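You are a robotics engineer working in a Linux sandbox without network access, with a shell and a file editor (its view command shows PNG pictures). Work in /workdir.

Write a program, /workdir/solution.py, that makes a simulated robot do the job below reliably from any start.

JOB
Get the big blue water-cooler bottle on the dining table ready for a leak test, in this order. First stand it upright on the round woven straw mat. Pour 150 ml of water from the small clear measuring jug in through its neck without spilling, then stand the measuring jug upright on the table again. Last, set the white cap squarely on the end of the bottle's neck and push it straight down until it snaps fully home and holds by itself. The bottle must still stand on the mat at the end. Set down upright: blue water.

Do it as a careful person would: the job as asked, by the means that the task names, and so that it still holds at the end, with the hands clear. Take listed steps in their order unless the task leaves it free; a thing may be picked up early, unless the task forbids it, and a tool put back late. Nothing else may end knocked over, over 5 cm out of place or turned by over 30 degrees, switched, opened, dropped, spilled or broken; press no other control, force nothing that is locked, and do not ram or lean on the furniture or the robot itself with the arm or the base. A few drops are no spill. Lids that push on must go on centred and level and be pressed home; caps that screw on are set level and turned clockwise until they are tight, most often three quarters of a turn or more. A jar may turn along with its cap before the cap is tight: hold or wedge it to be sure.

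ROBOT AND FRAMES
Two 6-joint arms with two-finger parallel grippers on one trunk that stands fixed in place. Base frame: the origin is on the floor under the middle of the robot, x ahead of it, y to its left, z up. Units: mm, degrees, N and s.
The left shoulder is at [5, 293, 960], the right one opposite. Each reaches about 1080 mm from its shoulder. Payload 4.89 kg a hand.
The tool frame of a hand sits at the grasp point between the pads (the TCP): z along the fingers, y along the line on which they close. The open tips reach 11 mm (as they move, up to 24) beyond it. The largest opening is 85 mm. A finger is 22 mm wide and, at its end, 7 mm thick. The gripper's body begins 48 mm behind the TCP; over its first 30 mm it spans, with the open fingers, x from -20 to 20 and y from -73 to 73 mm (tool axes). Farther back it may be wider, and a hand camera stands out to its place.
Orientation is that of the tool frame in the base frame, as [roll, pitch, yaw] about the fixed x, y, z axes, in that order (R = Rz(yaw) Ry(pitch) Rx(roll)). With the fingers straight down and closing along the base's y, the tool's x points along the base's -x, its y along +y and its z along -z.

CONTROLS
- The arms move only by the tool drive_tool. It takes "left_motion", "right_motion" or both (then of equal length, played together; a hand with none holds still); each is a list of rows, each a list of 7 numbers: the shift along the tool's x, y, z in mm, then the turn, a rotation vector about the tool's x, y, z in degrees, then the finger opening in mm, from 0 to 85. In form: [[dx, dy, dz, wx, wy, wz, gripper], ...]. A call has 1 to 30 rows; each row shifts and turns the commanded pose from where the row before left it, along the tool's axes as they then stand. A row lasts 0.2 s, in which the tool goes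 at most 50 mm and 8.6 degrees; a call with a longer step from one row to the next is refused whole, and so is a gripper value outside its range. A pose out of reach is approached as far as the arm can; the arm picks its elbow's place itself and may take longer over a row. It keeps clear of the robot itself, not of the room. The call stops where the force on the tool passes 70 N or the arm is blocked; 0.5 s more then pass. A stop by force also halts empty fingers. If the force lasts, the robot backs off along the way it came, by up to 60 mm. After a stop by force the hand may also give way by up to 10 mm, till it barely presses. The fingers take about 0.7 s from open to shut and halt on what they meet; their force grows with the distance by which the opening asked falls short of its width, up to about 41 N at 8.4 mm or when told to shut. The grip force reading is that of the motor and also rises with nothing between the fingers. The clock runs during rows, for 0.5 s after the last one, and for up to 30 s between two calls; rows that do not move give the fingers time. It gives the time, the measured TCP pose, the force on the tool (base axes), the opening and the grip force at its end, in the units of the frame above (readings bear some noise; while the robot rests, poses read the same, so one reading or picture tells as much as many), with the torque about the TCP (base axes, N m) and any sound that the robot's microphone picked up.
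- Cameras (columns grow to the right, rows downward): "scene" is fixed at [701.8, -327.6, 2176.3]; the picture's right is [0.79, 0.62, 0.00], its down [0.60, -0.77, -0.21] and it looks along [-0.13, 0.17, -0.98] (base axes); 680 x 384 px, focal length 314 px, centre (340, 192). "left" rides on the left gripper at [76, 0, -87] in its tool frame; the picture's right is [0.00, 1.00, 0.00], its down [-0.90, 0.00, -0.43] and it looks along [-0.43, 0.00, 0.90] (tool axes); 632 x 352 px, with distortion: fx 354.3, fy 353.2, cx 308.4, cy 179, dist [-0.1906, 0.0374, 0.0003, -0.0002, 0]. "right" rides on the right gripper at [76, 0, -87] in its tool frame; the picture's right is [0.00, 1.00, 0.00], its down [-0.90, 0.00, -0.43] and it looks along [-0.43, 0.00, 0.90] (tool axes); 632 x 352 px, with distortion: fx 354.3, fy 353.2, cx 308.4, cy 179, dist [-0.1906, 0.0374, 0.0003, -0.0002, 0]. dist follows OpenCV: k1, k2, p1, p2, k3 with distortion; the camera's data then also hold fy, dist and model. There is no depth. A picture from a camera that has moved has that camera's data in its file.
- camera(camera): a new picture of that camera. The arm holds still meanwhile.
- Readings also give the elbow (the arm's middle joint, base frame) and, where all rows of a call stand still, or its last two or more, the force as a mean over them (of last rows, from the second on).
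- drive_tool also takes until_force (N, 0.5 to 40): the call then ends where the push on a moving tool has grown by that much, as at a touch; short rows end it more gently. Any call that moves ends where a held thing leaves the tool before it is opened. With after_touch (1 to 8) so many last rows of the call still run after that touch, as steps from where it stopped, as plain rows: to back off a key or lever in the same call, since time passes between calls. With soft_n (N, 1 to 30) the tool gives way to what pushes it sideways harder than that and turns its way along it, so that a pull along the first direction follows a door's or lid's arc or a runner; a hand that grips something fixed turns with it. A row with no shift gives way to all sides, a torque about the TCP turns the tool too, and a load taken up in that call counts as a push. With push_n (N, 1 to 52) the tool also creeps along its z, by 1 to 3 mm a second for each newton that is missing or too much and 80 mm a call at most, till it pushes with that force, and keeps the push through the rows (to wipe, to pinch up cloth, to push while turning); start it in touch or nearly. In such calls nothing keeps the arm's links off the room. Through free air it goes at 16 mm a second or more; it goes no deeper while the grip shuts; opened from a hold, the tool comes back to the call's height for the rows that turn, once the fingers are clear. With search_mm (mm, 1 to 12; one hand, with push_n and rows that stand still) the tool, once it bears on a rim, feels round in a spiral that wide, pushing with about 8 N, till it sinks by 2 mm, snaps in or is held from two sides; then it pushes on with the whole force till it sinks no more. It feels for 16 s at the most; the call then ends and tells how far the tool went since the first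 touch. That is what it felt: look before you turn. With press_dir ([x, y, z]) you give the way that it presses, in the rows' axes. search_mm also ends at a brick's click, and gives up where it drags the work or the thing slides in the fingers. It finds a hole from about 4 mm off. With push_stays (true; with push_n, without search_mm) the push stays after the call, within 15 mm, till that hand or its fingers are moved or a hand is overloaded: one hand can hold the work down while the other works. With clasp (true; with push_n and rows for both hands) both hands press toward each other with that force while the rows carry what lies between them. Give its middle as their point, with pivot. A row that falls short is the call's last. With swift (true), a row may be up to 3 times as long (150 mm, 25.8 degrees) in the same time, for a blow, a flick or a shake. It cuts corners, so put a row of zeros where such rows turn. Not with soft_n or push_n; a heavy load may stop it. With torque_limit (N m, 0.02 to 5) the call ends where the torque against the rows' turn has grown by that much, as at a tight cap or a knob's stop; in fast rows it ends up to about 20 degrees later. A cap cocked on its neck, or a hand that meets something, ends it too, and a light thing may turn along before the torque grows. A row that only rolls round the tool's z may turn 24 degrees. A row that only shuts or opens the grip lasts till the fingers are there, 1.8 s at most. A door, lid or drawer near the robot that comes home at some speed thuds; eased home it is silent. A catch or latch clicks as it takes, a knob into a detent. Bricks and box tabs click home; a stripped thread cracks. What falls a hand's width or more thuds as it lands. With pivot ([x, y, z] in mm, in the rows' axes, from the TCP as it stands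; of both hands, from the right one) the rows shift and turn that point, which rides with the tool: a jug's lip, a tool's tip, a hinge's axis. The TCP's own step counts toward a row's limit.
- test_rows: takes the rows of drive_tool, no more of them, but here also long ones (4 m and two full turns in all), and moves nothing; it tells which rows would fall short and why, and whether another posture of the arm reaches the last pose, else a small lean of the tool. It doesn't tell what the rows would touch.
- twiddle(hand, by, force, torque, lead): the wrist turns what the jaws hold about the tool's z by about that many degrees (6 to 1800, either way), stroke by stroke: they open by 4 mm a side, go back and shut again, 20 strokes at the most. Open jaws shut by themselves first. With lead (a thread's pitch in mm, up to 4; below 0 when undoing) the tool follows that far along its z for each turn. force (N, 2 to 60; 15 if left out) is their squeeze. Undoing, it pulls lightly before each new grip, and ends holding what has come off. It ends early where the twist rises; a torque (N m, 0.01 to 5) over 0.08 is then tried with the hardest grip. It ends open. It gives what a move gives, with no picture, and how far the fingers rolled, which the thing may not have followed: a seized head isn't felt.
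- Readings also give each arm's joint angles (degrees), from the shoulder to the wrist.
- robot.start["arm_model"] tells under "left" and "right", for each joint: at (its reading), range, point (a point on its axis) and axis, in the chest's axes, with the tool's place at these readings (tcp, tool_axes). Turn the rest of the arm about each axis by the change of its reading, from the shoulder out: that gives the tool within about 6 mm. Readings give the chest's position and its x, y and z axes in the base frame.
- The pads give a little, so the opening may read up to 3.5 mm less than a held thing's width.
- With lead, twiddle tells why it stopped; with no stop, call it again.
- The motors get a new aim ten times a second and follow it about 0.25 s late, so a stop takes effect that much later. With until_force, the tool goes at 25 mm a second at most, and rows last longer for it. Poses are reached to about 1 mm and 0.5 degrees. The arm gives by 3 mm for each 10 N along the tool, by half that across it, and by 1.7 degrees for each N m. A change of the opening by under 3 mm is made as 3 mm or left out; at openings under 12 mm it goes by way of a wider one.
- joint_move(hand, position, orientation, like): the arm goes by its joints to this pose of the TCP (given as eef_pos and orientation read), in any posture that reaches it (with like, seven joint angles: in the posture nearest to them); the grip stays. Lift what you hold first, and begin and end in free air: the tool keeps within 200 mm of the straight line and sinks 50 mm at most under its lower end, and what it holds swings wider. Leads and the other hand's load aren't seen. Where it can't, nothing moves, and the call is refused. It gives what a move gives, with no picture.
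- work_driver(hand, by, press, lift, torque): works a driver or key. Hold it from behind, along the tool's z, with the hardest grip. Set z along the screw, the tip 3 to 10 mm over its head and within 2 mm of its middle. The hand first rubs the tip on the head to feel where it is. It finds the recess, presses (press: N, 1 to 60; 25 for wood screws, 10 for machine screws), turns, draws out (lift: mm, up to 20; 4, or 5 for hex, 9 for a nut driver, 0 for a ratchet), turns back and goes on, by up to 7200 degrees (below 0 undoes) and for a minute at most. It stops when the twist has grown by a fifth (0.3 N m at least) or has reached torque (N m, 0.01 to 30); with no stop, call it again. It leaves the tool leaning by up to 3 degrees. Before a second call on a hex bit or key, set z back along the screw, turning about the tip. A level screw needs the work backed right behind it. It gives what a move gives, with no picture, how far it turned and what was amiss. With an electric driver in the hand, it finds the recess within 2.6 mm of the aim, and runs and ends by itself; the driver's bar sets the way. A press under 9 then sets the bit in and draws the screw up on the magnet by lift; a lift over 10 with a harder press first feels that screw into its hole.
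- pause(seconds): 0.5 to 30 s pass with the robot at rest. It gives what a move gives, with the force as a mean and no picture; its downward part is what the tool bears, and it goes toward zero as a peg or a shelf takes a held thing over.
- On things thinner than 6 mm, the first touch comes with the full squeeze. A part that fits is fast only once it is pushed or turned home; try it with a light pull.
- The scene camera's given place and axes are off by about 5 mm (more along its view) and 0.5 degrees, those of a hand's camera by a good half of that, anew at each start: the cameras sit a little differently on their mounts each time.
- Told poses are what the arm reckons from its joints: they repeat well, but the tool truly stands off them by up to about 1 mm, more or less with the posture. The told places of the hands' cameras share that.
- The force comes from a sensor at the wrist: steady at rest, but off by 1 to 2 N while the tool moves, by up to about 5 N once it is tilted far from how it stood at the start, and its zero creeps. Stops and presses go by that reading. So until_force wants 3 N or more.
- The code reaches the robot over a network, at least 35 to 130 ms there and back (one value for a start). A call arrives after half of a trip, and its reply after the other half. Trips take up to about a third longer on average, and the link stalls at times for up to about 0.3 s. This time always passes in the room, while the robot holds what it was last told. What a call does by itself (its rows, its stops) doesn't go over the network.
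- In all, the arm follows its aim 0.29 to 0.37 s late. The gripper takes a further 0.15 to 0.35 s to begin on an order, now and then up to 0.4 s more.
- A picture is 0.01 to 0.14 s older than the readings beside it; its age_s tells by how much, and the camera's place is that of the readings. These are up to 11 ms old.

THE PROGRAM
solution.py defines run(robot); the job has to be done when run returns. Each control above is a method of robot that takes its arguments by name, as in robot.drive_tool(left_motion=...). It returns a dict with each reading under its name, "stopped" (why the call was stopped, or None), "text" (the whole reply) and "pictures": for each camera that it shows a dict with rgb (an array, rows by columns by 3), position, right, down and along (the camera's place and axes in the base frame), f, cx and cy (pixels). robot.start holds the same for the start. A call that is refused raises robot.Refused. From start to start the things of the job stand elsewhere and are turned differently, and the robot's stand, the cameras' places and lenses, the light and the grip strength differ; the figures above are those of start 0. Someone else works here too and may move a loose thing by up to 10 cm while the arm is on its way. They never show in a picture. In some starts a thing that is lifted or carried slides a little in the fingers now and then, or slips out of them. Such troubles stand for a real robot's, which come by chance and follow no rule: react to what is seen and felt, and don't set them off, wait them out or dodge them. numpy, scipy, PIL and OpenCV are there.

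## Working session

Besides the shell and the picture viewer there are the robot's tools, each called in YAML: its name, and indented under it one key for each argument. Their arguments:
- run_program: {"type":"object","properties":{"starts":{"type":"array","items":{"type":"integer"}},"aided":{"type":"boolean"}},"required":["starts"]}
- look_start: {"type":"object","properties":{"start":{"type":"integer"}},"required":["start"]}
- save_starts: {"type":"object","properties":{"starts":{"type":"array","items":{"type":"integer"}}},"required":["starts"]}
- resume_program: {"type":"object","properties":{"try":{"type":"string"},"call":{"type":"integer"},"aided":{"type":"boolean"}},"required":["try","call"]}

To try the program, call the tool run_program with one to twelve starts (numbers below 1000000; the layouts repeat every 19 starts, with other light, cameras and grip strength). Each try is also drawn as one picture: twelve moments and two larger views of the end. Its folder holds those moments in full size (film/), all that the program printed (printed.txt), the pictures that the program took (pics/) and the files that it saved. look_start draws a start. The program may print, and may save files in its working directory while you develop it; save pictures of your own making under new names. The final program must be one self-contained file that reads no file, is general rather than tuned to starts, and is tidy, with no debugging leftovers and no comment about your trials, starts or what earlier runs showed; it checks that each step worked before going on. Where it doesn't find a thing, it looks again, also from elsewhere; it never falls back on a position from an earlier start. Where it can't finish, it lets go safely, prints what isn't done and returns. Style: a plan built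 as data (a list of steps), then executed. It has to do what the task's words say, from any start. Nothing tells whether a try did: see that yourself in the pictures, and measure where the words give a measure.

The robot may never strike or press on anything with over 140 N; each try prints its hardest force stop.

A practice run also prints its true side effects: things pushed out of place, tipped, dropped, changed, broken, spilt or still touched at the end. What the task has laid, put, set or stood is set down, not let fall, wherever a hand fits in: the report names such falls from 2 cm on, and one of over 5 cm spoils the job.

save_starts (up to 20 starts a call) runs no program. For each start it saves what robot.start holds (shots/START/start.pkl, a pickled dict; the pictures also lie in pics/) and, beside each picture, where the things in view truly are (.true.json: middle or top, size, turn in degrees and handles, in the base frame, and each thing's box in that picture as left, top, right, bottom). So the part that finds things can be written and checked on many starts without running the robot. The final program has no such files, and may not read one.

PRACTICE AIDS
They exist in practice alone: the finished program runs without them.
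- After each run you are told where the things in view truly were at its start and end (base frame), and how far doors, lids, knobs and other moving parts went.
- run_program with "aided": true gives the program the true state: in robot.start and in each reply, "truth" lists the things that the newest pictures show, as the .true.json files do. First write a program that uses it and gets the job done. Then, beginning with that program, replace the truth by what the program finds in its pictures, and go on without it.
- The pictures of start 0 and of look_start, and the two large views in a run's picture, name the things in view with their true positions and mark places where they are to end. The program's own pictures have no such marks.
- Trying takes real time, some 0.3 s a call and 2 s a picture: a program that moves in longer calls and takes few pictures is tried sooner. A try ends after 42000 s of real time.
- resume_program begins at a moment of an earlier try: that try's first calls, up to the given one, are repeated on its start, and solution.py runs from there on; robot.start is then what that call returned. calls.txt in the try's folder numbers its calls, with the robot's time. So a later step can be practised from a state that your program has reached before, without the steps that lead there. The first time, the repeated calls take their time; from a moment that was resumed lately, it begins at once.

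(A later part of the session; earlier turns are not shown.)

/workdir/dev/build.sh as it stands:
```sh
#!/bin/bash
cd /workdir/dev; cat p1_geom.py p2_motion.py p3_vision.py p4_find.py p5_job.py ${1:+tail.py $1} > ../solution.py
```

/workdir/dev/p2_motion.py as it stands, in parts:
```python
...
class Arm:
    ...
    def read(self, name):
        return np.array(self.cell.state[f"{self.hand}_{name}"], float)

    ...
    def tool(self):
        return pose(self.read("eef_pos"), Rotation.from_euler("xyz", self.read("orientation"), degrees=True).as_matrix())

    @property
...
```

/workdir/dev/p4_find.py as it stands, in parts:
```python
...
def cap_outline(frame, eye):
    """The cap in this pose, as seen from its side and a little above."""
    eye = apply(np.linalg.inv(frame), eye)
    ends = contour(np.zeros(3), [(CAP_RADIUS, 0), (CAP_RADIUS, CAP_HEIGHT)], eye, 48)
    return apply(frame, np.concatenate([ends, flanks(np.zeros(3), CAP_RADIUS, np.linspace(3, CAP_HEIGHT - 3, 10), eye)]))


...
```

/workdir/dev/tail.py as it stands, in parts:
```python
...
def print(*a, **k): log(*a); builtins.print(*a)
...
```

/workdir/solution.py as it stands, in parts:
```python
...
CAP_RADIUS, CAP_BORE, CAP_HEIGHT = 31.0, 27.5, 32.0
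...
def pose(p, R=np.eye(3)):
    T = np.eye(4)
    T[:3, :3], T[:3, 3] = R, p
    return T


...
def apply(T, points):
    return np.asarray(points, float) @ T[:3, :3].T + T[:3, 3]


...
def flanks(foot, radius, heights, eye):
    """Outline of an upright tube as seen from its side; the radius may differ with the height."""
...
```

```bash
cd /workdir/dev; python3 - <<'E'
s=open('p2_motion.py').read()
a="""        return pose(self.read("eef_pos"), Rotation.from_euler("xyz", self.read("orientation"), degrees=True).as_matrix())
"""
b="""        axes = Rotation.from_euler("xyz", self.read("orientation"), degrees=True).as_matrix()
        return pose(self.read("eef_pos"), axes)
"""
assert s.count(a)==1; open('p2_motion.py','w').write(s.replace(a,b))
s=open('p4_find.py').read()
a="""    return apply(frame, np.concatenate([ends, flanks(np.zeros(3), CAP_RADIUS, np.linspace(3, CAP_HEIGHT - 3, 10), eye)]))
"""
b="""    sides = flanks(np.zeros(3), CAP_RADIUS, np.linspace(3, CAP_HEIGHT - 3, 10), eye)
    return apply(frame, np.concatenate([ends, sides]))
"""
assert s.count(a)==1; open('p4_find.py','w').write(s.replace(a,b))
E
./build.sh; cd ..; python3 -c "import solution; print(len(solution.PLAN))"; awk 'length>120' solution.py | wc -l; grep -n "truth\|open(\|imwrite\|pickle\|print(" solution.py; python3 -m pyflakes solution.py 2>&1 | head; cat dev/e14.py dev/tail.py; cat dev/fk.sh; cp solution.py dev/solution_r057.py
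```

```text
17
0
1411:    print(f"About {POUR_ML + cell.rest - cell.volume:.0f} ml have been poured.")
1655:            print(f"Trouble in letting go: {trouble}.")
1669:            print(f"Could not {step.aim}: {trouble}.")
1672:                print("Not done: " + "; ".join(later.aim for later in PLAN[index:]) + ".")
1675:    print("The bottle stands on the mat, filled and capped.")
python3.13: No module named pyflakes
import os
DRY = True
class Logged:
    def __init__(s, f, g=None): s.f = f; s.g = g or f; s.__name__ = f.__name__
    def __eq__(s, o): return o is s.f or o is s
    def __call__(s, cell):
        g = lambda c: s.g(c); g.__name__ = s.__name__
        step(cell, g); report2(cell, s.f)
def report2(cell, f):
    if f is true_camera: log('    mount', cell.left.mount * [1, 1, 1, 10, 10, 10])
    if f is gauge_water: log('    volume', round(cell.volume, 1), 'top view', round(volume_under(cell.water[2] - TABLE), 1))
    if f in (seat_cap, check_result):
        t = thing(cell.robot.truth, ' cap'); log('    cap', t and (t['centre'], t['tilt'], t['foot_top_z']), 'neck', cell.neck)
def dry_pour(cell):
    arm = cell.left
    cell.rest = cell.volume
_Cell = Cell
class Cell(_Cell):
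    def __init__(s, robot): _Cell.__init__(s, robot); robot.cell = s
_push = Arm.push_down
def push_logged(s, force, *a, **k):
    _push(s, force, *a, **k); show(s, f'push {force}')
Arm.push_down = push_logged
_fm = find_motion
def find_motion(picture, tint, outline, pivot, axes, reach):
    t = time.process_time(); m = _fm(picture, tint, outline, pivot, axes, reach)
    log('      motion', reach, None if m is None else (apply(m, pivot) - pivot, Rotation.from_matrix(m[:3, :3]).as_rotvec(degrees=True)), 'cpu', round(time.process_time() - t, 2)); return m
PLAN = [p._replace(action=Logged(p.action, dry_pour if DRY and p.action is pour else None)) for p in PLAN]
_run = run
def run(robot): _run(Spy(robot))


# ================================================================ development only
import pickle, time, builtins
LOG = open('log.txt', 'w', buffering=1)
def log(*a, **k): builtins.print(*a, file=LOG)
def print(*a, **k): log(*a); builtins.print(*a)
np.set_printoptions(precision=1, suppress=True, linewidth=200)
def thing(tr, n):
    l = [t for t in (tr or []) if n in t['name']]
    return l[0] if l else None
class Spy:
    def __init__(s, robot):
        s.r = robot; s.start = robot.start; s.n = 0; s.tag = ''; s.state = dict(robot.start); s.t0 = time.time(); s.truth = None; s.cell = None; s.k = 0
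    def __getattr__(s, name):
        f = getattr(s.r, name)
        if not callable(f) or name == 'Refused': return f
        def g(**k):
            r = f(**k); s.k += 1
            if name == 'camera':
                s.n += 1; s.truth = r.get('truth')
                c = s.cell
                pickle.dump(dict(pictures=r['pictures'], truth=r.get('truth'), state={k: v for k, v in s.state.items() if k not in ('pictures', 'arm_model')},
                                 cell=dict(place=dict(c.place), handle=c.handle, pour_yaw=c.pour_yaw, mount=[a.mount.copy() for a in c.arms], grip=[a.grip for a in c.arms], tool=[a.tool for a in c.arms])),
                            open(f'v{s.n:02d}_{k["camera"]}_{s.tag}.pkl', 'wb'))
            else:
                s.state.update(r)
                extra = [l for l in r['text'].split('\n') if not l.startswith(('t:', 'left_', 'right_', 'chest', 'left joints', 'right joints'))]
                if extra: log('      ', r.get('t'), [e[:260] for e in extra])
            return r
        return g
def show(arm, tag):
    log('   ', tag, 't', arm.cell.state['t'], arm.read('eef_pos'), arm.read('orientation'), 'F', arm.read('ft_force'), 'M', arm.read('moment') * 100, 'w', arm.read('width'), arm.read('grip_force'))
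def step(cell, f):
    spy = cell.robot; spy.tag = f.__name__; g0 = cell.left.grip
    f(cell)
    err = {}
    for k, n in (('bottle', 'gallon'), ('mat', 'mat'), ('cap', ' cap'), ('jug', 'measuring')):
        t = thing(spy.truth, n)
        if t and k in cell.place:
            c = np.array(t['centre'], float) - (21 * heading(t['yaw']) if k == 'jug' else 0)
            if k not in (cell.left.holds, cell.right.holds): err[k] = (cell.place[k] - c)[:2].round(1).tolist()
    save(cell, f.__name__)
    log(f.__name__, 'call', spy.k, 't', cell.state['t'], 'wall', round(time.time() - spy.t0), err, flush=True)
    if g0 is not None and cell.left.grip is not None and g0 is not cell.left.grip:
        d = cell.left.grip @ np.linalg.inv(g0); log('    slip', d[:3, 3], Rotation.from_matrix(d[:3, :3]).as_rotvec(degrees=True))
def save(cell, tag):
    d = {k: v for k, v in vars(cell).items() if k not in ('robot', 'state', 'arms', 'left', 'right', 'backdrop', 'first_view')}
    pickle.dump(dict(cell=d, backdrop=cell.backdrop and vars(cell.backdrop), k=cell.robot.k,
                     arms=[{k: getattr(a, k) for k in ('opening', 'mount', 'holds', 'grip', 'load')} for a in cell.arms]), open(f'st_{cell.robot.k:03d}_{tag}.pkl', 'wb'))
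def begin(robot, path=None):
    spy = Spy(robot); cell = spy.cell = Cell(spy)
    if path:
        d = pickle.load(open(path, 'rb')); vars(cell).update(d['cell']); spy.k = d['k']
        if d['backdrop']: cell.backdrop = Picture.__new__(Picture); vars(cell.backdrop).update(d['backdrop'])
        for a, v in zip(cell.arms, d['arms']): vars(a).update(v)
    return cell
def report(cell, f):
    if f is true_camera: print('    mount', cell.left.mount * [1, 1, 1, 10, 10, 10])
    if f is watch_neck: print('    mount', cell.right.mount * [1, 1, 1, 10, 10, 10])
    if f is gauge_water: print('    volume', round(cell.volume, 1), 'top view', round(volume_under(cell.water[2] - TABLE), 1))
    if f is take_jug: show(cell.left, 'jug'); print('    pre', cell.water is not None and round(volume_under(cell.water[2] - TABLE), 1)); cell.left.view(); print('   ', thing(cell.robot.truth, 'measuring'))
    if f is take_cap: show(cell.left, 'cap')
    if f is bring_jug: show(cell.left, 'ready'); print('    tilt', np.degrees(np.arccos(cell.left.held[2, 2])).round(1), ready_tilt(cell).round(1), thing(cell.robot.truth, 'measuring'))
#!/bin/bash
cd /workdir; S=${1:-"find_things true_camera make_room place_bottle gauge_neck watch_neck gauge_water take_jug bring_jug pour put_jug check_amount take_cap bring_cap seat_cap press_cap check_result"}
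for r in "range(0,10)" "range(10,19)"; do OMP_NUM_THREADS=1 python3 dev/fake.py "$r" "$S" > "/tmp/g_$r.txt" 2>&1 & done; wait; cat /tmp/g_range*.txt | grep -v -e tilts -e '^ [0-9. ]*\]$' 
```

```bash
cd /workdir/dev; cat p3_vision.py p4_find.py
```

```text
# ---------------------------------------------------------------- pictures

TINTS = {
    "blue": lambda r, g, b: np.log((b + 12) / (r + 12)),
    "straw": lambda r, g, b: (np.minimum(r, g) - b) / 100,
    "pale": lambda r, g, b: b / 100,
    "shade": lambda r, g, b: -np.log(b + 12),
    "teal": lambda r, g, b: np.log((g + 12) / (r + 12)) * 2,
}


class Picture:
    """A picture with its camera's geometry; `opening` tells where a hand camera's fingers hide the view."""

    def __init__(self, data, mount=np.zeros(6), opening=None):
        self.rgb = np.asarray(data["rgb"], np.float32)
        u, _, v = np.linalg.svd([data["right"], data["down"], data["along"]])
        self.told = np.array(data["position"], float), u @ v
        self.focal = np.array([data["f"], data.get("fy", data["f"])], float)
        self.middle = np.array([data["cx"], data["cy"]], float)
        self.dist = np.array(data.get("dist", np.zeros(5)), float)
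        self.opening = opening
        self.remount(mount)

    def remount(self, mount):
        """Correct the told camera pose by a shift and a turn along its own axes."""
        eye, axes = self.told
        self.eye = eye + mount[:3] @ axes
        self.axes = Rotation.from_rotvec(mount[3:], degrees=True).as_matrix() @ axes

    def project(self, points):
        """Pixels of points, and whether the picture can show them."""
        q = (points - self.eye) @ self.axes.T
        depth = np.maximum(q[..., 2], 1.0)
        x, y = q[..., 0] / depth, q[..., 1] / depth
        k1, k2, p1, p2, k3 = self.dist
        r = x * x + y * y
        bulge = 1 + r * (k1 + r * (k2 + r * k3))
        uv = np.stack([x * bulge + 2 * p1 * x * y + p2 * (r + 2 * x * x),
                       y * bulge + 2 * p2 * x * y + p1 * (r + 2 * y * y)], -1) * self.focal + self.middle
        shown = (r < 2.5) & (uv > 3).all(-1) & (uv < np.array(self.rgb.shape[1::-1]) - 4).all(-1)
        if self.opening is not None:
            shown &= (y < 0.08) | (np.abs(x) < self.opening / 270 - 0.03) | (depth < 95)
        return uv, shown

    def layers(self, tint, blur):
        """The picture as one tint, or with no tint as its three colours."""
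        colours = np.moveaxis(self.rgb, 2, 0)
        return [cv2.GaussianBlur(layer, (0, 0), blur) for layer in ([TINTS[tint](*colours)] if tint else colours)]

    def trace(self, outline):
        """Pixels of an outline, their outward normals and whether they are shown."""
        uv, shown = self.project(outline)
        along, out = uv[..., 1, :] - uv[..., 0, :], uv[..., 2, :] - uv[..., 0, :]
        normal = unit(along[..., ::-1] * [1, -1] + 1e-9)
        return uv[..., 0, :], normal * np.sign((normal * out).sum(-1, keepdims=True)), shown[..., 0]


def sample(layer, uv):
    return ndimage.map_coordinates(layer, [uv[..., 1], uv[..., 0]], order=1, mode="nearest")


def outline_of(points, along, outward):
    """An outline: each point with a step along it and a step out of the thing."""
    return np.stack(np.broadcast_arrays(points, points + along, points + outward), -2)


def ring(centre, radius, count=72):
    """Outline of a level circle."""
    out = heading(np.arange(count) * 360 / count)
    return outline_of(np.asarray(centre)[..., None, :] + out * np.asarray(radius)[..., None], np.cross(UP, out), out)


def contour(foot, profile, eye, count=72):
    """Outline of an upright round body with a (radius, height) profile, as seen from above it."""
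    out = heading(np.arange(count) * 360 / count)
    radius, height = np.asarray(profile, float).T
    foot = np.asarray(foot)[..., None, :]
    toward = ((eye - foot) * out).sum(-1, keepdims=True)
    k = np.argmax((radius - toward) / np.maximum(eye[2] - foot[..., 2:] - height, 1), -1)
    return outline_of(foot + out * radius[k, None] + UP * height[k, None], np.cross(UP, out), out)


def flanks(foot, radius, heights, eye):
    """Outline of an upright tube as seen from its side; the radius may differ with the height."""
    foot = np.asarray(foot)[..., None, :]
    radius = np.tile(np.broadcast_to(radius, len(heights)), 2)[:, None]
    toward = (eye - foot) * [1, 1, 0]
    near = radius / np.linalg.norm(toward, axis=-1, keepdims=True)
    sides = np.repeat([[-1.0], [1.0]], len(heights), 0)
    out = unit(toward) * near + sides * np.cross(UP, unit(toward)) * np.sqrt(1 - np.minimum(near, 0.99) ** 2)
    return outline_of(foot + out * radius + UP * np.tile(heights, 2)[:, None], UP, out)


def support(picture, outlines, tint, enough, width=2.0):
    """For each outline, from -1 to 1: how much of it has more of a tint just inside than just outside."""
    layer, = picture.layers(tint, width * 0.6)
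    uv, normal, shown = picture.trace(outlines)
    step = sample(layer, uv - normal * width) - sample(layer, uv + normal * width)
    return (np.clip(step / enough, -1, 1) * shown).sum(-1) / np.maximum(shown.sum(-1), shown.shape[-1] * 0.45)


def alignment(picture, outlines, blur=1.0):
    """For each outline, from -1 to 1: how much of it runs along an edge of any colour."""
    slopes = np.array([np.gradient(layer) for layer in picture.layers(None, 0.9)])
    down, right = slopes[:, 0], slopes[:, 1]
    cos, sin, power = (cv2.GaussianBlur(layer.sum(0), (0, 0), blur)
                       for layer in (right ** 2 - down ** 2, 2 * right * down, right ** 2 + down ** 2))
    power += 3 * np.median(power)
    uv, normal, shown = picture.trace(outlines)
    nx, ny = normal[..., 0], normal[..., 1]
    along = sample(cos / power, uv) * (nx * nx - ny * ny) + sample(sin / power, uv) * 2 * nx * ny
    return (along * shown).sum(-1) / np.maximum(shown.sum(-1), shown.shape[-1] * 0.45)


def edges(picture, outline, layers, reach):
    """Where a tint falls (or the colour changes) most steeply across an outline: pixels, normals and weights."""
    uv, normal, shown = picture.trace(outline)
    offsets = np.arange(-reach - 1, reach + 1.1, 0.25)
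    across = np.array([sample(layer, uv[:, None] + normal[:, None] * offsets[:, None]) for layer in layers])
    fall = across[..., :-8] - across[..., 8:]
    fall = fall[0] if len(layers) == 1 else np.linalg.norm(fall, axis=0)
    offsets = offsets[4:-4]
    best = np.argmax(fall * (1 - 0.3 * (offsets / reach) ** 2), 1)
    steep = fall[np.arange(len(fall)), best]
    weight = np.maximum(fall - 0.6 * steep[:, None], 0) * (np.abs(offsets - offsets[best, None]) <= 1.5) + 1e-12
    steep = np.maximum(steep, 0) * shown * (np.abs(offsets[best]) < reach)
    trust = np.sqrt(np.minimum(steep / (np.percentile(steep, 70) + 1e-9), 1))
    return uv + normal * (weight @ offsets / weight.sum(1))[:, None], normal, trust


def fit(views, guess, spread, reaches=(5, 3, 2), blur=0.9):
    """Fit parameters to edges. A view is (picture, tint, function from parameters to an outline).

    Returns the parameters and the share of the shown outline that lies on an edge.
    """
    guess = params = np.array(guess, float)
    tinted = [picture.layers(tint, blur) for picture, tint, _ in views]
    for reach in reaches:
        found = [edges(picture, shape(params), layers, reach) for (picture, _, shape), layers in zip(views, tinted)]
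        uv, normal, weight = map(np.concatenate, zip(*found))

        def misses(p):
            model = np.concatenate([picture.project(shape(p)[:, 0])[0] for picture, _, shape in views])
            return ((model - uv) * normal).sum(1)

        params = optimize.least_squares(lambda p: np.append(misses(p) * weight, (p - guess) / spread), params,
                                        loss="cauchy", f_scale=max(0.5, reach / 4), xtol=1e-6).x
    shown = sum(picture.trace(shape(params))[2].sum() for picture, _, shape in views)
    return params, ((np.abs(misses(params)) < 1.0) & (weight > 0.4)).sum() / max(shown, 0.3 * len(uv))


def spots(centre, reach, step, height):
    """A level grid of places."""
    x, y = np.meshgrid(*[np.arange(c - r, c + r + 1, step) for c, r in zip(centre, np.broadcast_to(reach, 2))])
    return np.stack([x.ravel(), y.ravel(), np.full(x.size, height)], 1)


# ---------------------------------------------------------------- finding the things

def jug_contour(foot, eye, count):
    return contour(foot, [(BASE_RADIUS, 0), (RIM_RADIUS, JUG_HEIGHT)], eye, count)


# For each thing: its outline from (foot, eye, number of points), its tint, a clear step of that tint,
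# and the least score that counts as seen.
LOOKS = {
    "bottle": (lambda foot, eye, count: contour(foot, BOTTLE_PROFILE, eye, count), "blue", 0.25, 0.55),
    "mat": (lambda foot, eye, count: ring(foot + UP * MAT_HEIGHT, MAT_RADIUS, count), "straw", 0.2, 0.35),
    "cap": (lambda foot, eye, count: ring(foot + UP * CAP_HEIGHT, CAP_RADIUS, count), "pale", 0.8, 0.7),
    "fallen cap": (lambda foot, eye, count: ring(foot + UP * CAP_HEIGHT, CAP_RADIUS, count), "pale", 0.8, 0.58),
    "hollow": (lambda foot, eye, count: ring(foot + UP * CAP_HEIGHT, CAP_BORE, count), "shade", 0.12, 0.74),
    "jug": (jug_contour, "blue", 0.3, 0.45),
}


def swollen(outline, by):
    """An outline moved outward by so many mm."""
    return outline + (outline[..., 2:, :] - outline[..., :1, :]) * by


def likeness(picture, outlines, tint, enough, width):
    return (support(picture, outlines, tint, enough, width) + alignment(picture, outlines, width * 0.6)) / 2


def open_spots(picture, near, reach, posts):
    """Places within reach of a place that are neither in nor behind a post, and their spacing."""
    step = 2 * math.sqrt(np.prod(np.broadcast_to(reach, 2)) / 10000)
    places = spots(near[:2], reach, step, near[2])
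    sight = places + (picture.eye - places) * np.linspace(0, 0.3, 7)[:, None, None]
    return places[room_around(sight, 10.0, posts, -np.inf).min(0) > 0], step


def find(picture, name, near, reach, posts):
    """The foot of a thing that stands within reach of a place, and its score; or None and zero."""
    shape, tint, enough, least = LOOKS[name]
    places, step = open_spots(picture, near, reach, posts)
    scale = picture.focal[0] / np.linalg.norm(picture.eye - shape(near, picture.eye, 8)[:, 0], axis=1).min()
    width = max(2.0, 0.7 * step * scale)
    score = likeness(picture, shape(places, picture.eye, 32), tint, enough, width)
    if score.max() < least:
        return None, 0.0
    view = picture, None if name == "mat" else tint, lambda p: swollen(shape(at(p, near[2]), picture.eye, 96), p[2])
    found, share = fit([view], [*places[score.argmax(), :2], 0], np.array([30, 30, 1]), (width + 2, 3, 2))
    return (at(found, near[2]), score.max()) if share > 0.4 else (None, 0.0)


def cap_frame(foot, axis, ahead):
    """The frame of a cap that rests on this spot: at its open end, z toward the closed one, x toward `ahead`."""
    middle = foot + UP * (CAP_HEIGHT / 2 if abs(axis[2]) > 0.5 else CAP_RADIUS)
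    y = unit(np.cross(axis, ahead))
    return pose(middle - axis * CAP_HEIGHT / 2, np.column_stack([np.cross(y, axis), y, axis]))


def lying_outline(foot, yaw, eye, count):
    """Outline of the cap on its side, with its axis along this heading: an arc of each end, and two flanks."""
    middle, axis = (foot + UP * CAP_RADIUS)[..., None, :], heading(yaw)[..., None, :]
    beyond = ((eye - middle) * axis).sum(-1, keepdims=True)
    toward = eye - middle - beyond * axis
    limit = np.arccos(CAP_RADIUS / np.linalg.norm(toward, axis=-1, keepdims=True))
    share, half, parts = np.linspace(-0.85, 0.85, count // 4)[:, None], axis * CAP_HEIGHT / 2, []
    for end in (-1, 1):
        arc = np.where(beyond * end > CAP_HEIGHT / 2, np.pi + share * (np.pi - limit), share * limit)
        rim, flank = (unit(toward) * np.cos(a) + np.cross(axis, unit(toward)) * np.sin(a) for a in (arc, end * limit))
        parts += [outline_of(middle + rim * CAP_RADIUS + half * end, np.cross(axis, rim), rim + axis * end),
                  outline_of(middle + flank * CAP_RADIUS + half * share, axis, flank)]
    return np.concatenate(parts, -3)


def find_lying_cap(picture, near, reach, posts):
    """As `find` for the cap on its side, with the direction of its axis."""
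    _, tint, enough, least = LOOKS["cap"]
    places, _ = open_spots(picture, near, reach, posts)
    scale = picture.focal[0] / np.linalg.norm(picture.eye - near)
    blobs = support(picture, ring(places + UP * CAP_RADIUS, CAP_RADIUS - 5, 16), tint, enough, 12 * scale)
    places, yaws = places[np.argsort(blobs)[-300:]], np.arange(0.0, 180.0, 10.0)
    outlines = lying_outline(places[:, None], yaws, picture.eye, 32)
    score = likeness(picture, outlines, tint, enough, 2.0) * picture.trace(outlines)[2].mean(-1)
    i, k = np.unravel_index(score.argmax(), score.shape)
    found, share = fit([(picture, tint, lambda p: lying_outline(at(p, TABLE), p[2], picture.eye, 96))],
                       [*places[i, :2], yaws[k]], 30, (4, 3, 2))
    return at(found, TABLE), score.max() * (score.max() > least and share > 0.4), heading(found[2])


def end_in_view(picture, foot, axis, radius):
    """A ring on the end of the resting cap that faces the camera, and the direction in which that end faces."""
    facing = axis * np.sign(axis @ (picture.eye - foot))
    return apply(cap_frame(foot, -facing, np.ones(3)), ring(np.zeros(3), radius)), facing


def closed_end(picture, foot, axis):
    """The cap's axis toward its closed end: the end in view, unless that has a dark mouth or sharp shadows in it."""
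    mouth, facing = end_in_view(picture, foot, axis, CAP_BORE)
    face, _ = end_in_view(picture, foot, axis, np.arange(2.0, CAP_BORE - 5)[:, None])
    slope = np.hypot(*np.gradient(picture.layers("shade", 1.5)[0]))
    sharp = np.percentile(sample(slope, picture.project(face[..., 0, :])[0]), 95)
    return -facing if sharp > 0.03 or support(picture, mouth, *LOOKS["hollow"][1:3]) > 0.5 else facing


def find_fallen_cap(picture, near, reach, posts):
    """The spot on which the cap rests in whatever pose, and its axis toward the closed end; or None."""
    (foot, score), axis = find(picture, "fallen cap", near, reach, posts), UP
    spot, rival, along = find_lying_cap(picture, near, reach, posts)
    if rival > score:
        foot, axis = spot, along
    elif foot is None:
        foot, _ = find(picture, "hollow", near, reach, posts)
    return None if foot is None else (foot, closed_end(picture, foot, axis))


def follow_lying_cap(picture, foot, axis):
    """The same for a cap that was seen lying here and now shows its end, which may be in deep shade."""
    outline = np.concatenate([lying_outline(foot, bearing(axis), picture.eye, 48),
                              end_in_view(picture, foot, axis, CAP_RADIUS)[0]])
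    motion = find_motion(picture, None, outline, foot, (axis, np.cross(UP, axis), UP), (12, 14, 3))
    return None if motion is None else (apply(motion, foot), closed_end(picture, apply(motion, foot), axis))


def bore(height):
    """The jug's inner radius at a height above its foot."""
    return BORE_RADIUS + BORE_TAPER * height


def water_outline(middle, count=120):
    return ring(middle, bore(middle[..., 2:] - TABLE)[..., 0, None], count)


def find_water(picture, near, reach):
    """The middle of the water's surface in the standing jug, or None."""
    found = []
    for level in (14, 34, 54):
        places = spots(near, reach, 3.0, TABLE + level)
        score = support(picture, water_outline(places, 24), "teal", 0.25, 4.0)
        if score.max() > 0.35:
            middle, share = fit([(picture, "teal", water_outline)], places[score.argmax()], 30, (8, 4, 2))
            if share > 0.7 and JUG_FLOOR < middle[2] - TABLE < 85:
                found.append((share, middle))
    return max(found, key=lambda one: one[0])[1] if found else None


def handle_outline(foot, yaws):
    """Both sides of the handle's upper and lower bar."""
    out = heading(np.asarray(yaws, float))[..., None, :]
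    side = np.cross(UP, out) * np.repeat([[-1.0], [1.0]], 16, 0)
    radii = np.tile(np.r_[np.linspace(49, 78, 11), np.linspace(50, 72, 5)], 2)[:, None]
    heights = np.tile([BAR_HEIGHT] * 11 + [30.0] * 5, 2)[:, None]
    return outline_of(foot + out * radii + side * BAR_RADIUS + UP * heights, out, side)


def find_handle(picture, foot):
    """The heading of the jug's handle, or None."""
    yaws = np.arange(0, 360, 0.5)
    score = alignment(picture, handle_outline(foot, yaws), 1.2)
    yaw = yaws[score.argmax()]
    rival = score[np.abs(wrap(yaws - yaw)) > 14].max()
    return yaw if score.max() > max(0.2, 1.4 * rival) else None


def neck_outline(foot, eye):
    """The neck's two sides, as seen from near its height."""
    return flanks(foot, NECK_RADIUS, np.linspace(BOTTLE_HEIGHT - 38, BOTTLE_HEIGHT - 6, 16), eye)


def find_neck(pictures, near, reach=20.0):
    """The foot of the bottle whose neck these near-level pictures show, or None."""
    places = spots(near, reach, 1.0, near[2])
    score = np.mean([support(p, neck_outline(places, p.eye), "blue", 0.25) for p in pictures], 0)
    best = np.argmax(score - np.linalg.norm(places - near, axis=1) / (20 * reach))
    views = [(picture, "blue", lambda p, eye=picture.eye, i=i: swollen(neck_outline(at(p, near[2]), eye), p[2 + i]))
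             for i, picture in enumerate(pictures)]
    found, share = fit(views, [*places[best, :2]] + [0] * len(views), 3.0, (4, 3, 2))
    return at(found, near[2]) if score[best] > 0.6 and share > 0.6 and np.abs(found[2:]).max() < 2 else None


def neck_offset(picture, foot):
    """By how much the neck shows to the right of its place, above it and thicker (mm), or None."""
    rim = ring(foot + UP * BOTTLE_HEIGHT, NECK_RADIUS, 48)
    far = (rim[:, 0] - foot) @ unit((foot - picture.eye) * [1, 1, 0]) > 10
    outline = np.concatenate([neck_outline(foot, picture.eye), rim[far]])
    shifts = np.array(list(itertools.product(range(-14, 15), repeat=2)), float)
    across = np.array([picture.axes[0], UP])
    score = support(picture, outline + (shifts @ across)[:, None, None], "blue", 0.25)
    offset, share = fit([(picture, "blue", lambda p: swollen(outline, p[2]) + p[:2] @ across)],
                        [*shifts[score.argmax()], 0], np.array([5, 5, 2]), (4, 3, 2))
    return offset if share > 0.7 else None


def true_mount(pictures, caps):
    """The camera's offset on its mount that makes its views of the cap agree, and what misfit is left."""
    rims = []
    for picture, cap in zip(pictures, caps):
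        top, _ = fit([(picture, "pale", lambda p: ring(p, CAP_RADIUS, 96))], cap + UP * CAP_HEIGHT, 20)
        rims.append(ring(top, CAP_RADIUS, 24)[:, 0] - picture.eye)
    seen = [rim @ picture.axes.T for rim, picture in zip(rims, pictures)]

    def misses(p):
        result = [p[:3] / 12, p[3:6] / 1.2, [(p[8] - CAP_RADIUS) / 0.6]]
        for picture, rays in zip(pictures, seen):
            picture.remount(p[:6])
            rays = rays @ picture.axes
            rim = picture.eye + rays * (TABLE + CAP_HEIGHT - picture.eye[2]) / rays[:, 2:]
            result.append(np.linalg.norm(rim[:, :2] - p[6:8], axis=1) - p[8])
        return np.concatenate(result)

    result = optimize.least_squares(misses, [0, 0, 0, 0, 0, 0, *caps[-1][:2], CAP_RADIUS])
    return result.x, np.abs(result.fun[7:]).max()


def jug_outline(frame, eye):
    """The sides and the rim of the jug in this pose."""
    heights = np.linspace(14, JUG_HEIGHT - 10, 24)
    radii = np.interp(heights, [0, JUG_HEIGHT], [BASE_RADIUS, RIM_RADIUS]) - 0.5
    sides = flanks(np.zeros(3), radii, heights, apply(np.linalg.inv(frame), eye))
    return apply(frame, np.concatenate([sides, ring(UP * JUG_HEIGHT, RIM_RADIUS - 0.5, 24)]))


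def squeezed(frame, width):
    """The frame of the cap, which gives to this width along its y axis."""
    return frame @ np.diag([1, min(width / (2 * CAP_RADIUS), 1), 1, 1])


def cap_outline(frame, eye):
    """The cap in this pose, as seen from its side and a little above."""
    eye = apply(np.linalg.inv(frame), eye)
    ends = contour(np.zeros(3), [(CAP_RADIUS, 0), (CAP_RADIUS, CAP_HEIGHT)], eye, 48)
    sides = flanks(np.zeros(3), CAP_RADIUS, np.linspace(3, CAP_HEIGHT - 3, 10), eye)
    return apply(frame, np.concatenate([ends, sides]))


def find_motion(picture, tint, outline, pivot, axes, reach):
    """How a thing has moved from where its outline is expected, as a motion in the room; or None.

    It may have slid along the first two of `axes`, and swung about the third at `pivot`, by up to `reach`.
    """
    def motions(amounts):
        T = np.tile(np.eye(4), (len(amounts), 1, 1))
        T[:, :3, :3] = Rotation.from_rotvec(amounts[:, 2:] * axes[2], degrees=True).as_matrix()
        T[:, :3, 3] = pivot - T[:, :3, :3] @ pivot + amounts[:, :2] @ np.array(axes[:2])
        return T

    def posed(amounts):
        return np.array([apply(T, outline) for T in motions(amounts)])

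    grid = np.array(list(itertools.product(*[np.linspace(-r, r, n) for r, n in zip(reach, (13, 15, 7))])))
    outlines = posed(grid)
    score = alignment(picture, outlines, 2.0)
    if tint:
        score = (score + support(picture, outlines, tint, 0.3, 3.0)) / 2
    best = np.argmax(score - 0.03 * np.linalg.norm(grid / reach, axis=1))
    amounts, share = fit([(picture, tint, lambda p: posed(p[None])[0])], grid[best], np.array(reach) / 2, (4, 3, 2))
    return motions(amounts[None])[0] if score[best] > (0.25 if share > 0.45 else 0.65) else None


def bare_wood(picture, places, radius):
    """Which of these places have nothing but bare table top around them."""
    red, green, blue = picture.layers(None, 1.0)
    wood = np.float32(red > 1.33 * green) * (red > 1.5 * blue)
    around = ring(places, np.array([0.5, 1.0])[:, None, None] * radius, 16)[..., 0, :]
    uv, shown = picture.project(around)
    return (sample(wood, uv) * shown).mean((0, 2)) > 0.97
```

```bash
cd /workdir; time bash dev/fk.sh 2>&1 | cut -c1-220 | tail -30; sed -n 1,200p dev/fake.py | grep -n "cap_is_on\|TROUBLE\|def \|class " | head -40
```

```text
 0 27 cap [850. 201.]->[850. 201.] 139 TROUBLE press_cap: the cap does not sit squarely on the neck | room (-4, 'put_jug:left') ease (22, 'true_camera') pics 24 cpu 1 {} [595. 107.]
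 1 59 cap [849. 149.]->[789. 239.] 164 TROUBLE press_cap: the cap does not sit squarely on the neck | room (-4, 'put_jug:left') ease (5, 'true_camera') pics 26 cpu 1 {} [543. 124.]
 2 27 cap [849. 252.]->[849. 252.] 123 TROUBLE press_cap: the cap does not sit squarely on the neck | room (-4, 'put_jug:left') ease (14, 'place_bottle') pics 24 cpu 1 {} [541.  72.]
 3 57 cap [850. 200.]->[820. 410.] 167 TROUBLE press_cap: the cap does not sit squarely on the neck | room (-4, 'put_jug:left') ease (20, 'place_bottle') pics 26 cpu 2 {} [641. 235.]
 4 56 cap [851. 200.]->[821. 320.] 155 TROUBLE press_cap: the cap does not sit squarely on the neck | room (-4, 'put_jug:left') ease (21, 'place_bottle') pics 26 cpu 1 {} [575. 194.]
 5 67 cap [849. 197.]->[849. 497.] 170 TROUBLE press_cap: the cap does not sit squarely on the neck | room (-4, 'put_jug:left') ease (6, 'true_camera') pics 26 cpu 2 {} [559. 181.]
 6 33 cap [849. 252.]->[849. 252.] 133 TROUBLE press_cap: the cap does not sit squarely on the neck | room (-4, 'put_jug:left') ease (22, 'true_camera') pics 24 cpu 1 {} [766.  38.]
 7 27 cap [850. 201.]->[850. 201.] 135 TROUBLE press_cap: the cap does not sit squarely on the neck | room (-4, 'put_jug:left') ease (19, 'true_camera') pics 24 cpu 1 {} [552.  26.]
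 8 56 cap [850. 147.]->[820. 267.] 164 TROUBLE press_cap: the cap does not sit squarely on the neck | room (-4, 'put_jug:left') ease (24, 'place_bottle') pics 26 cpu 1 {} [572. 167.]
 9 28 cap [850. 250.]->[850. 250.] 129 TROUBLE press_cap: the cap does not sit squarely on the neck | room (-4, 'put_jug:left') ease (18, 'true_camera') pics 24 cpu 1 {} [566. 123.]
10 27 cap [852. 199.]->[852. 199.] 132 TROUBLE press_cap: the cap does not sit squarely on the neck | room (-4, 'put_jug:left') ease (21, 'true_camera') pics 24 cpu 1 {} [541.  53.]
11 27 cap [900. 199.]->[900. 199.] 135 TROUBLE press_cap: the cap does not sit squarely on the neck | room (-4, 'put_jug:left') ease (17, 'true_camera') pics 24 cpu 1 {} [624.  80.]
12 27 cap [848. 199.]->[848. 199.] 130 TROUBLE press_cap: the cap does not sit squarely on the neck | room (-4, 'put_jug:left') ease (21, 'true_camera') pics 24 cpu 1 {} [551. 124.]
13 60 cap [849. 200.]->[609. 410.] 162 TROUBLE press_cap: the cap does not sit squarely on the neck | room (-4, 'put_jug:left') ease (13, 'true_camera') pics 26 cpu 2 {} [542. 144.]
14 56 cap [849. 199.]->[669. 379.] 160 TROUBLE press_cap: the cap does not sit squarely on the neck | room (-4, 'put_jug:left') ease (18, 'gauge_water') pics 26 cpu 2 {} [553. 145.]
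15 27 cap [850. 146.]->[850. 146.] 135 TROUBLE press_cap: the cap does not sit squarely on the neck | room (-4, 'put_jug:left') ease (14, 'true_camera') pics 24 cpu 1 {} [581.  94.]
16 57 cap [901. 200.]->[721. 500.] 162 TROUBLE press_cap: the cap does not sit squarely on the neck | room (-4, 'put_jug:left') ease (19, 'place_bottle') pics 26 cpu 2 {} [589. 256.]
17 60 cap [850. 200.]->[790. 290.] 161 TROUBLE press_cap: the cap does not sit squarely on the neck | room (-4, 'put_jug:left') ease (21, 'true_camera') pics 26 cpu 1 {} [544. 194.]
18 57 cap [900. 202.]->[810. 442.] 161 TROUBLE press_cap: the cap does not sit squarely on the neck | room (-4, 'put_jug:left') ease (20, 'place_bottle') pics 26 cpu 2 {} [596. 287.]
7:class Fake:
8:    class Refused(Exception): pass
9:    def __init__(s,n,shift=None):
12:    def T(s,h): return S.pose(s.st[h+'_eef_pos'],Rotation.from_euler('xyz',s.st[h+'_orientation'],degrees=True).as_matrix())
13:    def pause(s,seconds): s.st['t']+=seconds; return dict(s.st)
14:    def drive_tool(s,left_motion=None,right_motion=None,until_force=None,push_n=None,search_mm=None,**k):
39:    def camera(s,camera):
53:def go(n,names,shift=None):
60:    except S.Trouble as e: out+=f' TROUBLE {f}: {e}'
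real	0m15.029s
user	0m27.744s
sys	0m0.458s
```

run_program:
  starts: [1000,1001,1002,1003,1004,1005,1006,1007,1008,1009]
  aided: false

```text
start 1000: the program ran to its end; ended at 202 s after 79 calls; force stops 0; side effects: none; picture: runs/057_start1000/film.png
truly, at the start (base frame, mm): five-gallon water jug middle [721.0, -367.0, 994.0], turned 85.0 degrees; woven place mat middle [551.0, 124.0, 757.0], turned 102.0 degrees; measuring jug middle [756.0, 503.0, 818.0], turned 133.0 degrees; dining table top [650.0, 50.0, 755.0], turned 90.0 degrees
truly, at the end (base frame, mm): five-gallon water jug middle [556.0, 124.0, 998.0], turned 85.0 degrees; woven place mat middle [551.0, 124.0, 757.0], turned 102.0 degrees; measuring jug middle [759.0, 503.0, 818.0], turned 141.0 degrees; dining table top [650.0, 50.0, 755.0], turned 90.0 degrees; water jug cap middle [556.0, 124.0, 1224.0], turned 89.0 degrees
About 155 ml have been poured.
The bottle stands on the mat, filled and capped.

start 1001: the program ran to its end; ended at 233 s after 93 calls; force stops 0; side effects: none; picture: runs/057_start1001/film.png
truly, at the start (base frame, mm): five-gallon water jug middle [678.0, -230.0, 994.0], turned -154.0 degrees; woven place mat middle [542.0, 144.0, 757.0], turned -24.0 degrees; measuring jug middle [774.0, 430.0, 818.0], turned -167.0 degrees; dining table top [650.0, 50.0, 755.0], turned 90.0 degrees
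truly, at the end (base frame, mm): five-gallon water jug middle [539.0, 143.0, 998.0], turned -154.0 degrees; woven place mat middle [542.0, 144.0, 757.0], turned -24.0 degrees; measuring jug middle [775.0, 430.0, 818.0], turned -168.0 degrees; dining table top [650.0, 50.0, 755.0], turned 90.0 degrees; water jug cap middle [539.0, 143.0, 1224.0], turned 134.0 degrees
About 151 ml have been poured.
The bottle stands on the mat, filled and capped.

start 1002: the program ran to its end; ended at 241 s after 93 calls; force stops 0; side effects: none; picture: runs/057_start1002/film.png
truly, at the start (base frame, mm): five-gallon water jug middle [581.0, -278.0, 994.0], turned 119.0 degrees; woven place mat middle [553.0, 145.0, 757.0], turned 112.0 degrees; measuring jug middle [788.0, 480.0, 818.0], turned 166.0 degrees; dining table top [650.0, 50.0, 755.0], turned 90.0 degrees
truly, at the end (base frame, mm): five-gallon water jug middle [561.0, 144.0, 998.0], turned 120.0 degrees; woven place mat middle [553.0, 145.0, 757.0], turned 112.0 degrees; measuring jug middle [789.0, 480.0, 818.0], turned 164.0 degrees; dining table top [650.0, 50.0, 755.0], turned 90.0 degrees; water jug cap middle [561.0, 144.0, 1224.0], turned 61.0 degrees
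About 151 ml have been poured.
The bottle stands on the mat, filled and capped.

start 1003: the program ran to its end; ended at 413 s after 162 calls; force stops 0; side effects: measuring jug was dropped, not set down; picture: runs/057_start1003/film.png
truly, at the start (base frame, mm): five-gallon water jug middle [611.0, -397.0, 994.0], turned 31.0 degrees; woven place mat middle [581.0, 94.0, 757.0], turned 146.0 degrees; measuring jug middle [763.0, 458.0, 818.0], turned 5.0 degrees; dining table top [650.0, 0.0, 755.0], turned 90.0 degrees
truly, at the end (base frame, mm): five-gallon water jug middle [596.0, 96.0, 998.0], turned 26.0 degrees; woven place mat middle [581.0, 94.0, 757.0], turned 146.0 degrees; measuring jug middle [816.0, 403.0, 818.0], turned 25.0 degrees; dining table top [650.0, 0.0, 755.0], turned 90.0 degrees; water jug cap middle [596.0, 96.0, 1224.0], turned 89.0 degrees
Could not bring the jug to the neck: the jug has slid far in the fingers.
Could not bring the jug to the neck: the jug has slid far in the fingers.
Could not stand the jug on the table: the left arm was stopped: stopped in row 11 (left hand): the held thing left the tool; the commanded pose is now the measured one.
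About -3 ml have been poured.
Could not check the amount poured: too little was poured.
Could not bring the jug to the neck: the jug has slid far in the fingers.
About 146 ml have been poured.
The bottle stands on the mat, filled and capped.

start 1004: the program ran to its end; ended at 241 s after 93 calls; force stops 0; side effects: none; picture: runs/057_start1004/film.png
truly, at the start (base frame, mm): five-gallon water jug middle [658.0, -212.0, 994.0], turned 131.0 degrees; woven place mat middle [589.0, 256.0, 757.0], turned -115.0 degrees; measuring jug middle [853.0, 454.0, 818.0], turned 39.0 degrees; dining table top [700.0, 50.0, 755.0], turned 90.0 degrees
truly, at the end (base frame, mm): five-gallon water jug middle [585.0, 254.0, 998.0], turned 131.0 degrees; woven place mat middle [589.0, 256.0, 757.0], turned -115.0 degrees; measuring jug middle [856.0, 455.0, 818.0], turned 40.0 degrees; dining table top [700.0, 50.0, 755.0], turned 90.0 degrees; water jug cap middle [585.0, 254.0, 1224.0], turned 74.0 degrees
About 160 ml have been poured.
The bottle stands on the mat, filled and capped.

start 1005: the program ran to its end; ended at 241 s after 94 calls; force stops 0; side effects: none; picture: runs/057_start1005/film.png
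truly, at the start (base frame, mm): five-gallon water jug middle [598.0, -221.0, 994.0], turned -41.0 degrees; woven place mat middle [544.0, 194.0, 757.0], turned 154.0 degrees; measuring jug middle [593.0, 479.0, 818.0], turned -14.0 degrees; dining table top [650.0, 50.0, 755.0], turned 90.0 degrees
truly, at the end (base frame, mm): five-gallon water jug middle [549.0, 194.0, 998.0], turned -41.0 degrees; woven place mat middle [544.0, 194.0, 757.0], turned 154.0 degrees; measuring jug middle [593.0, 477.0, 818.0], turned -13.0 degrees; dining table top [650.0, 50.0, 755.0], turned 90.0 degrees; water jug cap middle [549.0, 194.0, 1224.0], turned 103.0 degrees
About 144 ml have been poured.
The bottle stands on the mat, filled and capped.

start 1006: the program ran to its end; ended at 232 s after 93 calls; force stops 0; side effects: none; picture: runs/057_start1006/film.png
truly, at the start (base frame, mm): five-gallon water jug middle [640.0, -108.0, 994.0], turned 9.0 degrees; woven place mat middle [596.0, 287.0, 757.0], turned 13.0 degrees; measuring jug middle [568.0, 529.0, 818.0], turned -34.0 degrees; dining table top [700.0, 50.0, 755.0], turned 90.0 degrees
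truly, at the end (base frame, mm): five-gallon water jug middle [596.0, 287.0, 998.0], turned 10.0 degrees; woven place mat middle [596.0, 287.0, 757.0], turned 13.0 degrees; measuring jug middle [570.0, 533.0, 818.0], turned -38.0 degrees; dining table top [700.0, 50.0, 755.0], turned 90.0 degrees; water jug cap middle [596.0, 287.0, 1224.0], turned 77.0 degrees
About 151 ml have been poured.
The bottle stands on the mat, filled and capped.

start 1007: the program ran to its end; ended at 213 s after 81 calls; force stops 0; side effects: none; picture: runs/057_start1007/film.png
truly, at the start (base frame, mm): five-gallon water jug middle [666.0, -368.0, 994.0], turned -11.0 degrees; woven place mat middle [595.0, 107.0, 757.0], turned -166.0 degrees; measuring jug middle [739.0, 501.0, 818.0], turned 59.0 degrees; dining table top [650.0, 50.0, 755.0], turned 90.0 degrees
truly, at the end (base frame, mm): five-gallon water jug middle [600.0, 104.0, 998.0], turned -11.0 degrees; woven place mat middle [595.0, 107.0, 757.0], turned -166.0 degrees; measuring jug middle [743.0, 501.0, 818.0], turned 62.0 degrees; water jug cap middle [600.0, 104.0, 1224.0], turned 90.0 degrees
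About 155 ml have been poured.
The bottle stands on the mat, filled and capped.

start 1008: the program ran to its end; ended at 250 s after 98 calls; force stops 0; side effects: none; picture: runs/057_start1008/film.png
truly, at the start (base frame, mm): five-gallon water jug middle [624.0, -378.0, 994.0], turned -91.0 degrees; woven place mat middle [543.0, 124.0, 757.0], turned 121.0 degrees; measuring jug middle [713.0, 481.0, 818.0], turned 114.0 degrees; dining table top [650.0, 0.0, 755.0], turned 90.0 degrees
truly, at the end (base frame, mm): five-gallon water jug middle [550.0, 125.0, 998.0], turned -98.0 degrees; woven place mat middle [543.0, 124.0, 757.0], turned 121.0 degrees; measuring jug middle [715.0, 478.0, 818.0], turned 125.0 degrees; dining table top [650.0, 0.0, 755.0], turned 90.0 degrees; water jug cap middle [550.0, 125.0, 1224.0], turned 138.0 degrees
About 148 ml have been poured.
The bottle stands on the mat, filled and capped.

start 1009: the program ran to its end; ended at 256 s after 106 calls; force stops 0; side effects: none; picture: runs/057_start1009/film.png
truly, at the start (base frame, mm): five-gallon water jug middle [555.0, -233.0, 994.0], turned 92.0 degrees; woven place mat middle [541.0, 72.0, 757.0], turned -36.0 degrees; measuring jug middle [522.0, 363.0, 818.0], turned 49.0 degrees; dining table top [650.0, 100.0, 755.0], turned 90.0 degrees
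truly, at the end (base frame, mm): five-gallon water jug middle [541.0, 73.0, 998.0], turned 92.0 degrees; woven place mat middle [541.0, 72.0, 757.0], turned -36.0 degrees; measuring jug middle [525.0, 364.0, 818.0], turned 52.0 degrees; dining table top [650.0, 100.0, 755.0], turned 90.0 degrees; water jug cap middle [541.0, 73.0, 1224.0], turned 175.0 degrees
About 143 ml have been poured.
Could not bring the cap to the neck: the left arm was stopped: stopped in row 8 (left hand): the held thing left the tool; the commanded pose is now the measured one.
The bottle stands on the mat, filled and capped.
```

```bash
cd /workdir; cmp solution.py dev/solution_r057.py && echo same; ls runs | grep 057; ls runs/057_start1003 runs/057_start1003/pics runs/057_start1003/film; cat runs/057_start1003/printed.txt; cut -c1-170 runs/057_start1003/calls.txt | sed -n 40,165p
```

```text
same
057_start1000
057_start1001
057_start1002
057_start1003
057_start1004
057_start1005
057_start1006
057_start1007
057_start1008
057_start1009
runs/057_start1003:
calls.txt
film
film.png
pics
printed.txt
solution.py

runs/057_start1003/film:
00_0s.png
01_17s.png
02_43s.png
03_82s.png
04_107s.png
05_134s.png
06_169s.png
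07_206s.png
08_243s.png
09_286s.png
10_362s.png
11_413s.png

runs/057_start1003/pics:
000_left.json
000_left.png
000_right.json
000_right.png
000_scene.json
000_scene.png
001_scene.json
001_scene.png
004_left.json
004_left.png
006_left.json
006_left.png
011_left.json
011_left.png
013_left.json
013_left.png
016_left.json
016_left.png
018_left.json
018_left.png
021_right.json
021_right.png
026_left.json
026_left.png
029_left.json
029_left.png
035_left.json
035_left.png
041_left.json
041_left.png
043_left.json
043_left.png
046_right.json
046_right.png
049_left.json
049_left.png
051_left.json
051_left.png
054_left.json
054_left.png
060_right.json
060_right.png
063_right.json
063_right.png
074_left.json
074_left.png
077_left.json
077_left.png
079_left.json
079_left.png
085_right.json
085_right.png
088_right.json
088_right.png
097_left.json
097_left.png
100_left.json
100_left.png
102_left.json
102_left.png
108_right.json
108_right.png
111_right.json
111_right.png
122_left.json
122_left.png
124_left.json
124_left.png
126_left.json
126_left.png
128_left.json
128_left.png
134_right.json
134_right.png
136_right.json
136_right.png
146_left.json
146_left.png
148_left.json
148_left.png
150_left.json
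150_left.png
156_right.json
156_right.png
158_right.json
158_right.png
170_left.json
170_left.png
172_left.json
172_left.png
174_left.json
174_left.png
181_right.json
181_right.png
182_left.json
182_left.png
189_right.json
189_right.png
196_right.json
196_right.png
Could not bring the jug to the neck: the jug has slid far in the fingers.
Could not bring the jug to the neck: the jug has slid far in the fingers.
Could not stand the jug on the table: the left arm was stopped: stopped in row 11 (left hand): the held thing left the tool; the commanded pose is now the measured one.
About -3 ml have been poured.
Could not check the amount poured: too little was poured.
Could not bring the jug to the neck: the jug has slid far in the fingers.
About 146 ml have been poured.
The bottle stands on the mat, filled and capped.
40 116.3 s drive_tool
41 116.4 s camera
42 120.5 s drive_tool
43 122.0 s drive_tool
44 124.9 s drive_tool
45 128.2 s drive_tool
46 128.4 s camera
47 134.3 s drive_tool
48 134.4 s camera
49 138.8 s drive_tool
50 141.8 s drive_tool
51 144.1 s drive_tool
52 146.0 s drive_tool
53 147.2 s drive_tool
54 148.7 s drive_tool
55 150.8 s drive_tool
56 155.4 s drive_tool
57 155.5 s camera
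58 158.9 s drive_tool
59 159.1 s camera
60 164.5 s drive_tool
61 164.7 s camera
62 168.9 s drive_tool
63 170.6 s drive_tool
64 173.5 s drive_tool
65 176.9 s drive_tool
66 177.0 s camera
67 183.0 s drive_tool
68 183.1 s camera
69 187.4 s drive_tool
70 190.3 s drive_tool
71 192.7 s drive_tool
72 193.9 s drive_tool
73 195.2 s drive_tool
74 197.3 s drive_tool
75 201.9 s drive_tool
76 202.0 s camera
77 205.8 s drive_tool
78 205.9 s camera
79 211.9 s drive_tool
80 212.0 s camera
81 216.2 s drive_tool
82 217.8 s drive_tool
83 220.7 s drive_tool
84 224.2 s drive_tool
85 224.3 s camera
86 230.3 s drive_tool
87 230.4 s camera
88 232.8 s drive_tool
89 239.0 s drive_tool
90 243.3 s drive_tool
91 246.5 s drive_tool
92 248.1 s pause
93 249.7 s drive_tool
94 251.8 s drive_tool
95 256.1 s drive_tool
96 256.2 s camera
97 259.1 s drive_tool
98 259.2 s camera
99 262.5 s drive_tool
100 262.7 s camera
101 267.5 s drive_tool
102 267.6 s camera
103 271.8 s drive_tool
104 273.4 s drive_tool
105 276.4 s drive_tool
106 280.0 s drive_tool
107 280.1 s camera
108 286.1 s drive_tool
109 286.2 s camera
110 290.6 s drive_tool
111 293.8 s drive_tool
112 296.1 s drive_tool
113 297.3 s drive_tool
114 298.6 s drive_tool
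115 300.7 s drive_tool
116 305.0 s drive_tool
117 305.2 s camera
118 309.8 s drive_tool
119 309.9 s camera
120 313.9 s drive_tool
121 314.1 s camera
122 318.2 s drive_tool
123 319.8 s drive_tool
124 322.7 s drive_tool
125 326.4 s drive_tool
126 326.5 s camera
127 332.5 s drive_tool
128 332.6 s camera
129 335.2 s drive_tool
130 341.3 s drive_tool
131 345.6 s drive_tool
132 348.8 s drive_tool
133 351.1 s drive_tool
134 354.2 s drive_tool
135 355.7 s drive_tool
136 357.8 s drive_tool
137 362.0 s drive_tool
138 362.1 s camera
139 366.4 s drive_tool
140 366.5 s camera
141 371.4 s drive_tool
142 371.5 s camera
143 375.4 s drive_tool
144 376.9 s drive_tool
145 378.0 s pause
146 380.5 s drive_tool
147 385.3 s drive_tool
148 385.4 s camera
149 385.6 s camera
150 388.2 s drive_tool
151 389.7 s drive_tool
152 390.9 s drive_tool
153 397.5 s drive_tool
154 398.8 s drive_tool
155 400.9 s drive_tool
156 401.0 s camera
157 404.0 s drive_tool
158 406.1 s drive_tool
159 408.0 s drive_tool
160 409.9 s drive_tool
161 412.8 s drive_tool
162 412.9 s camera
```

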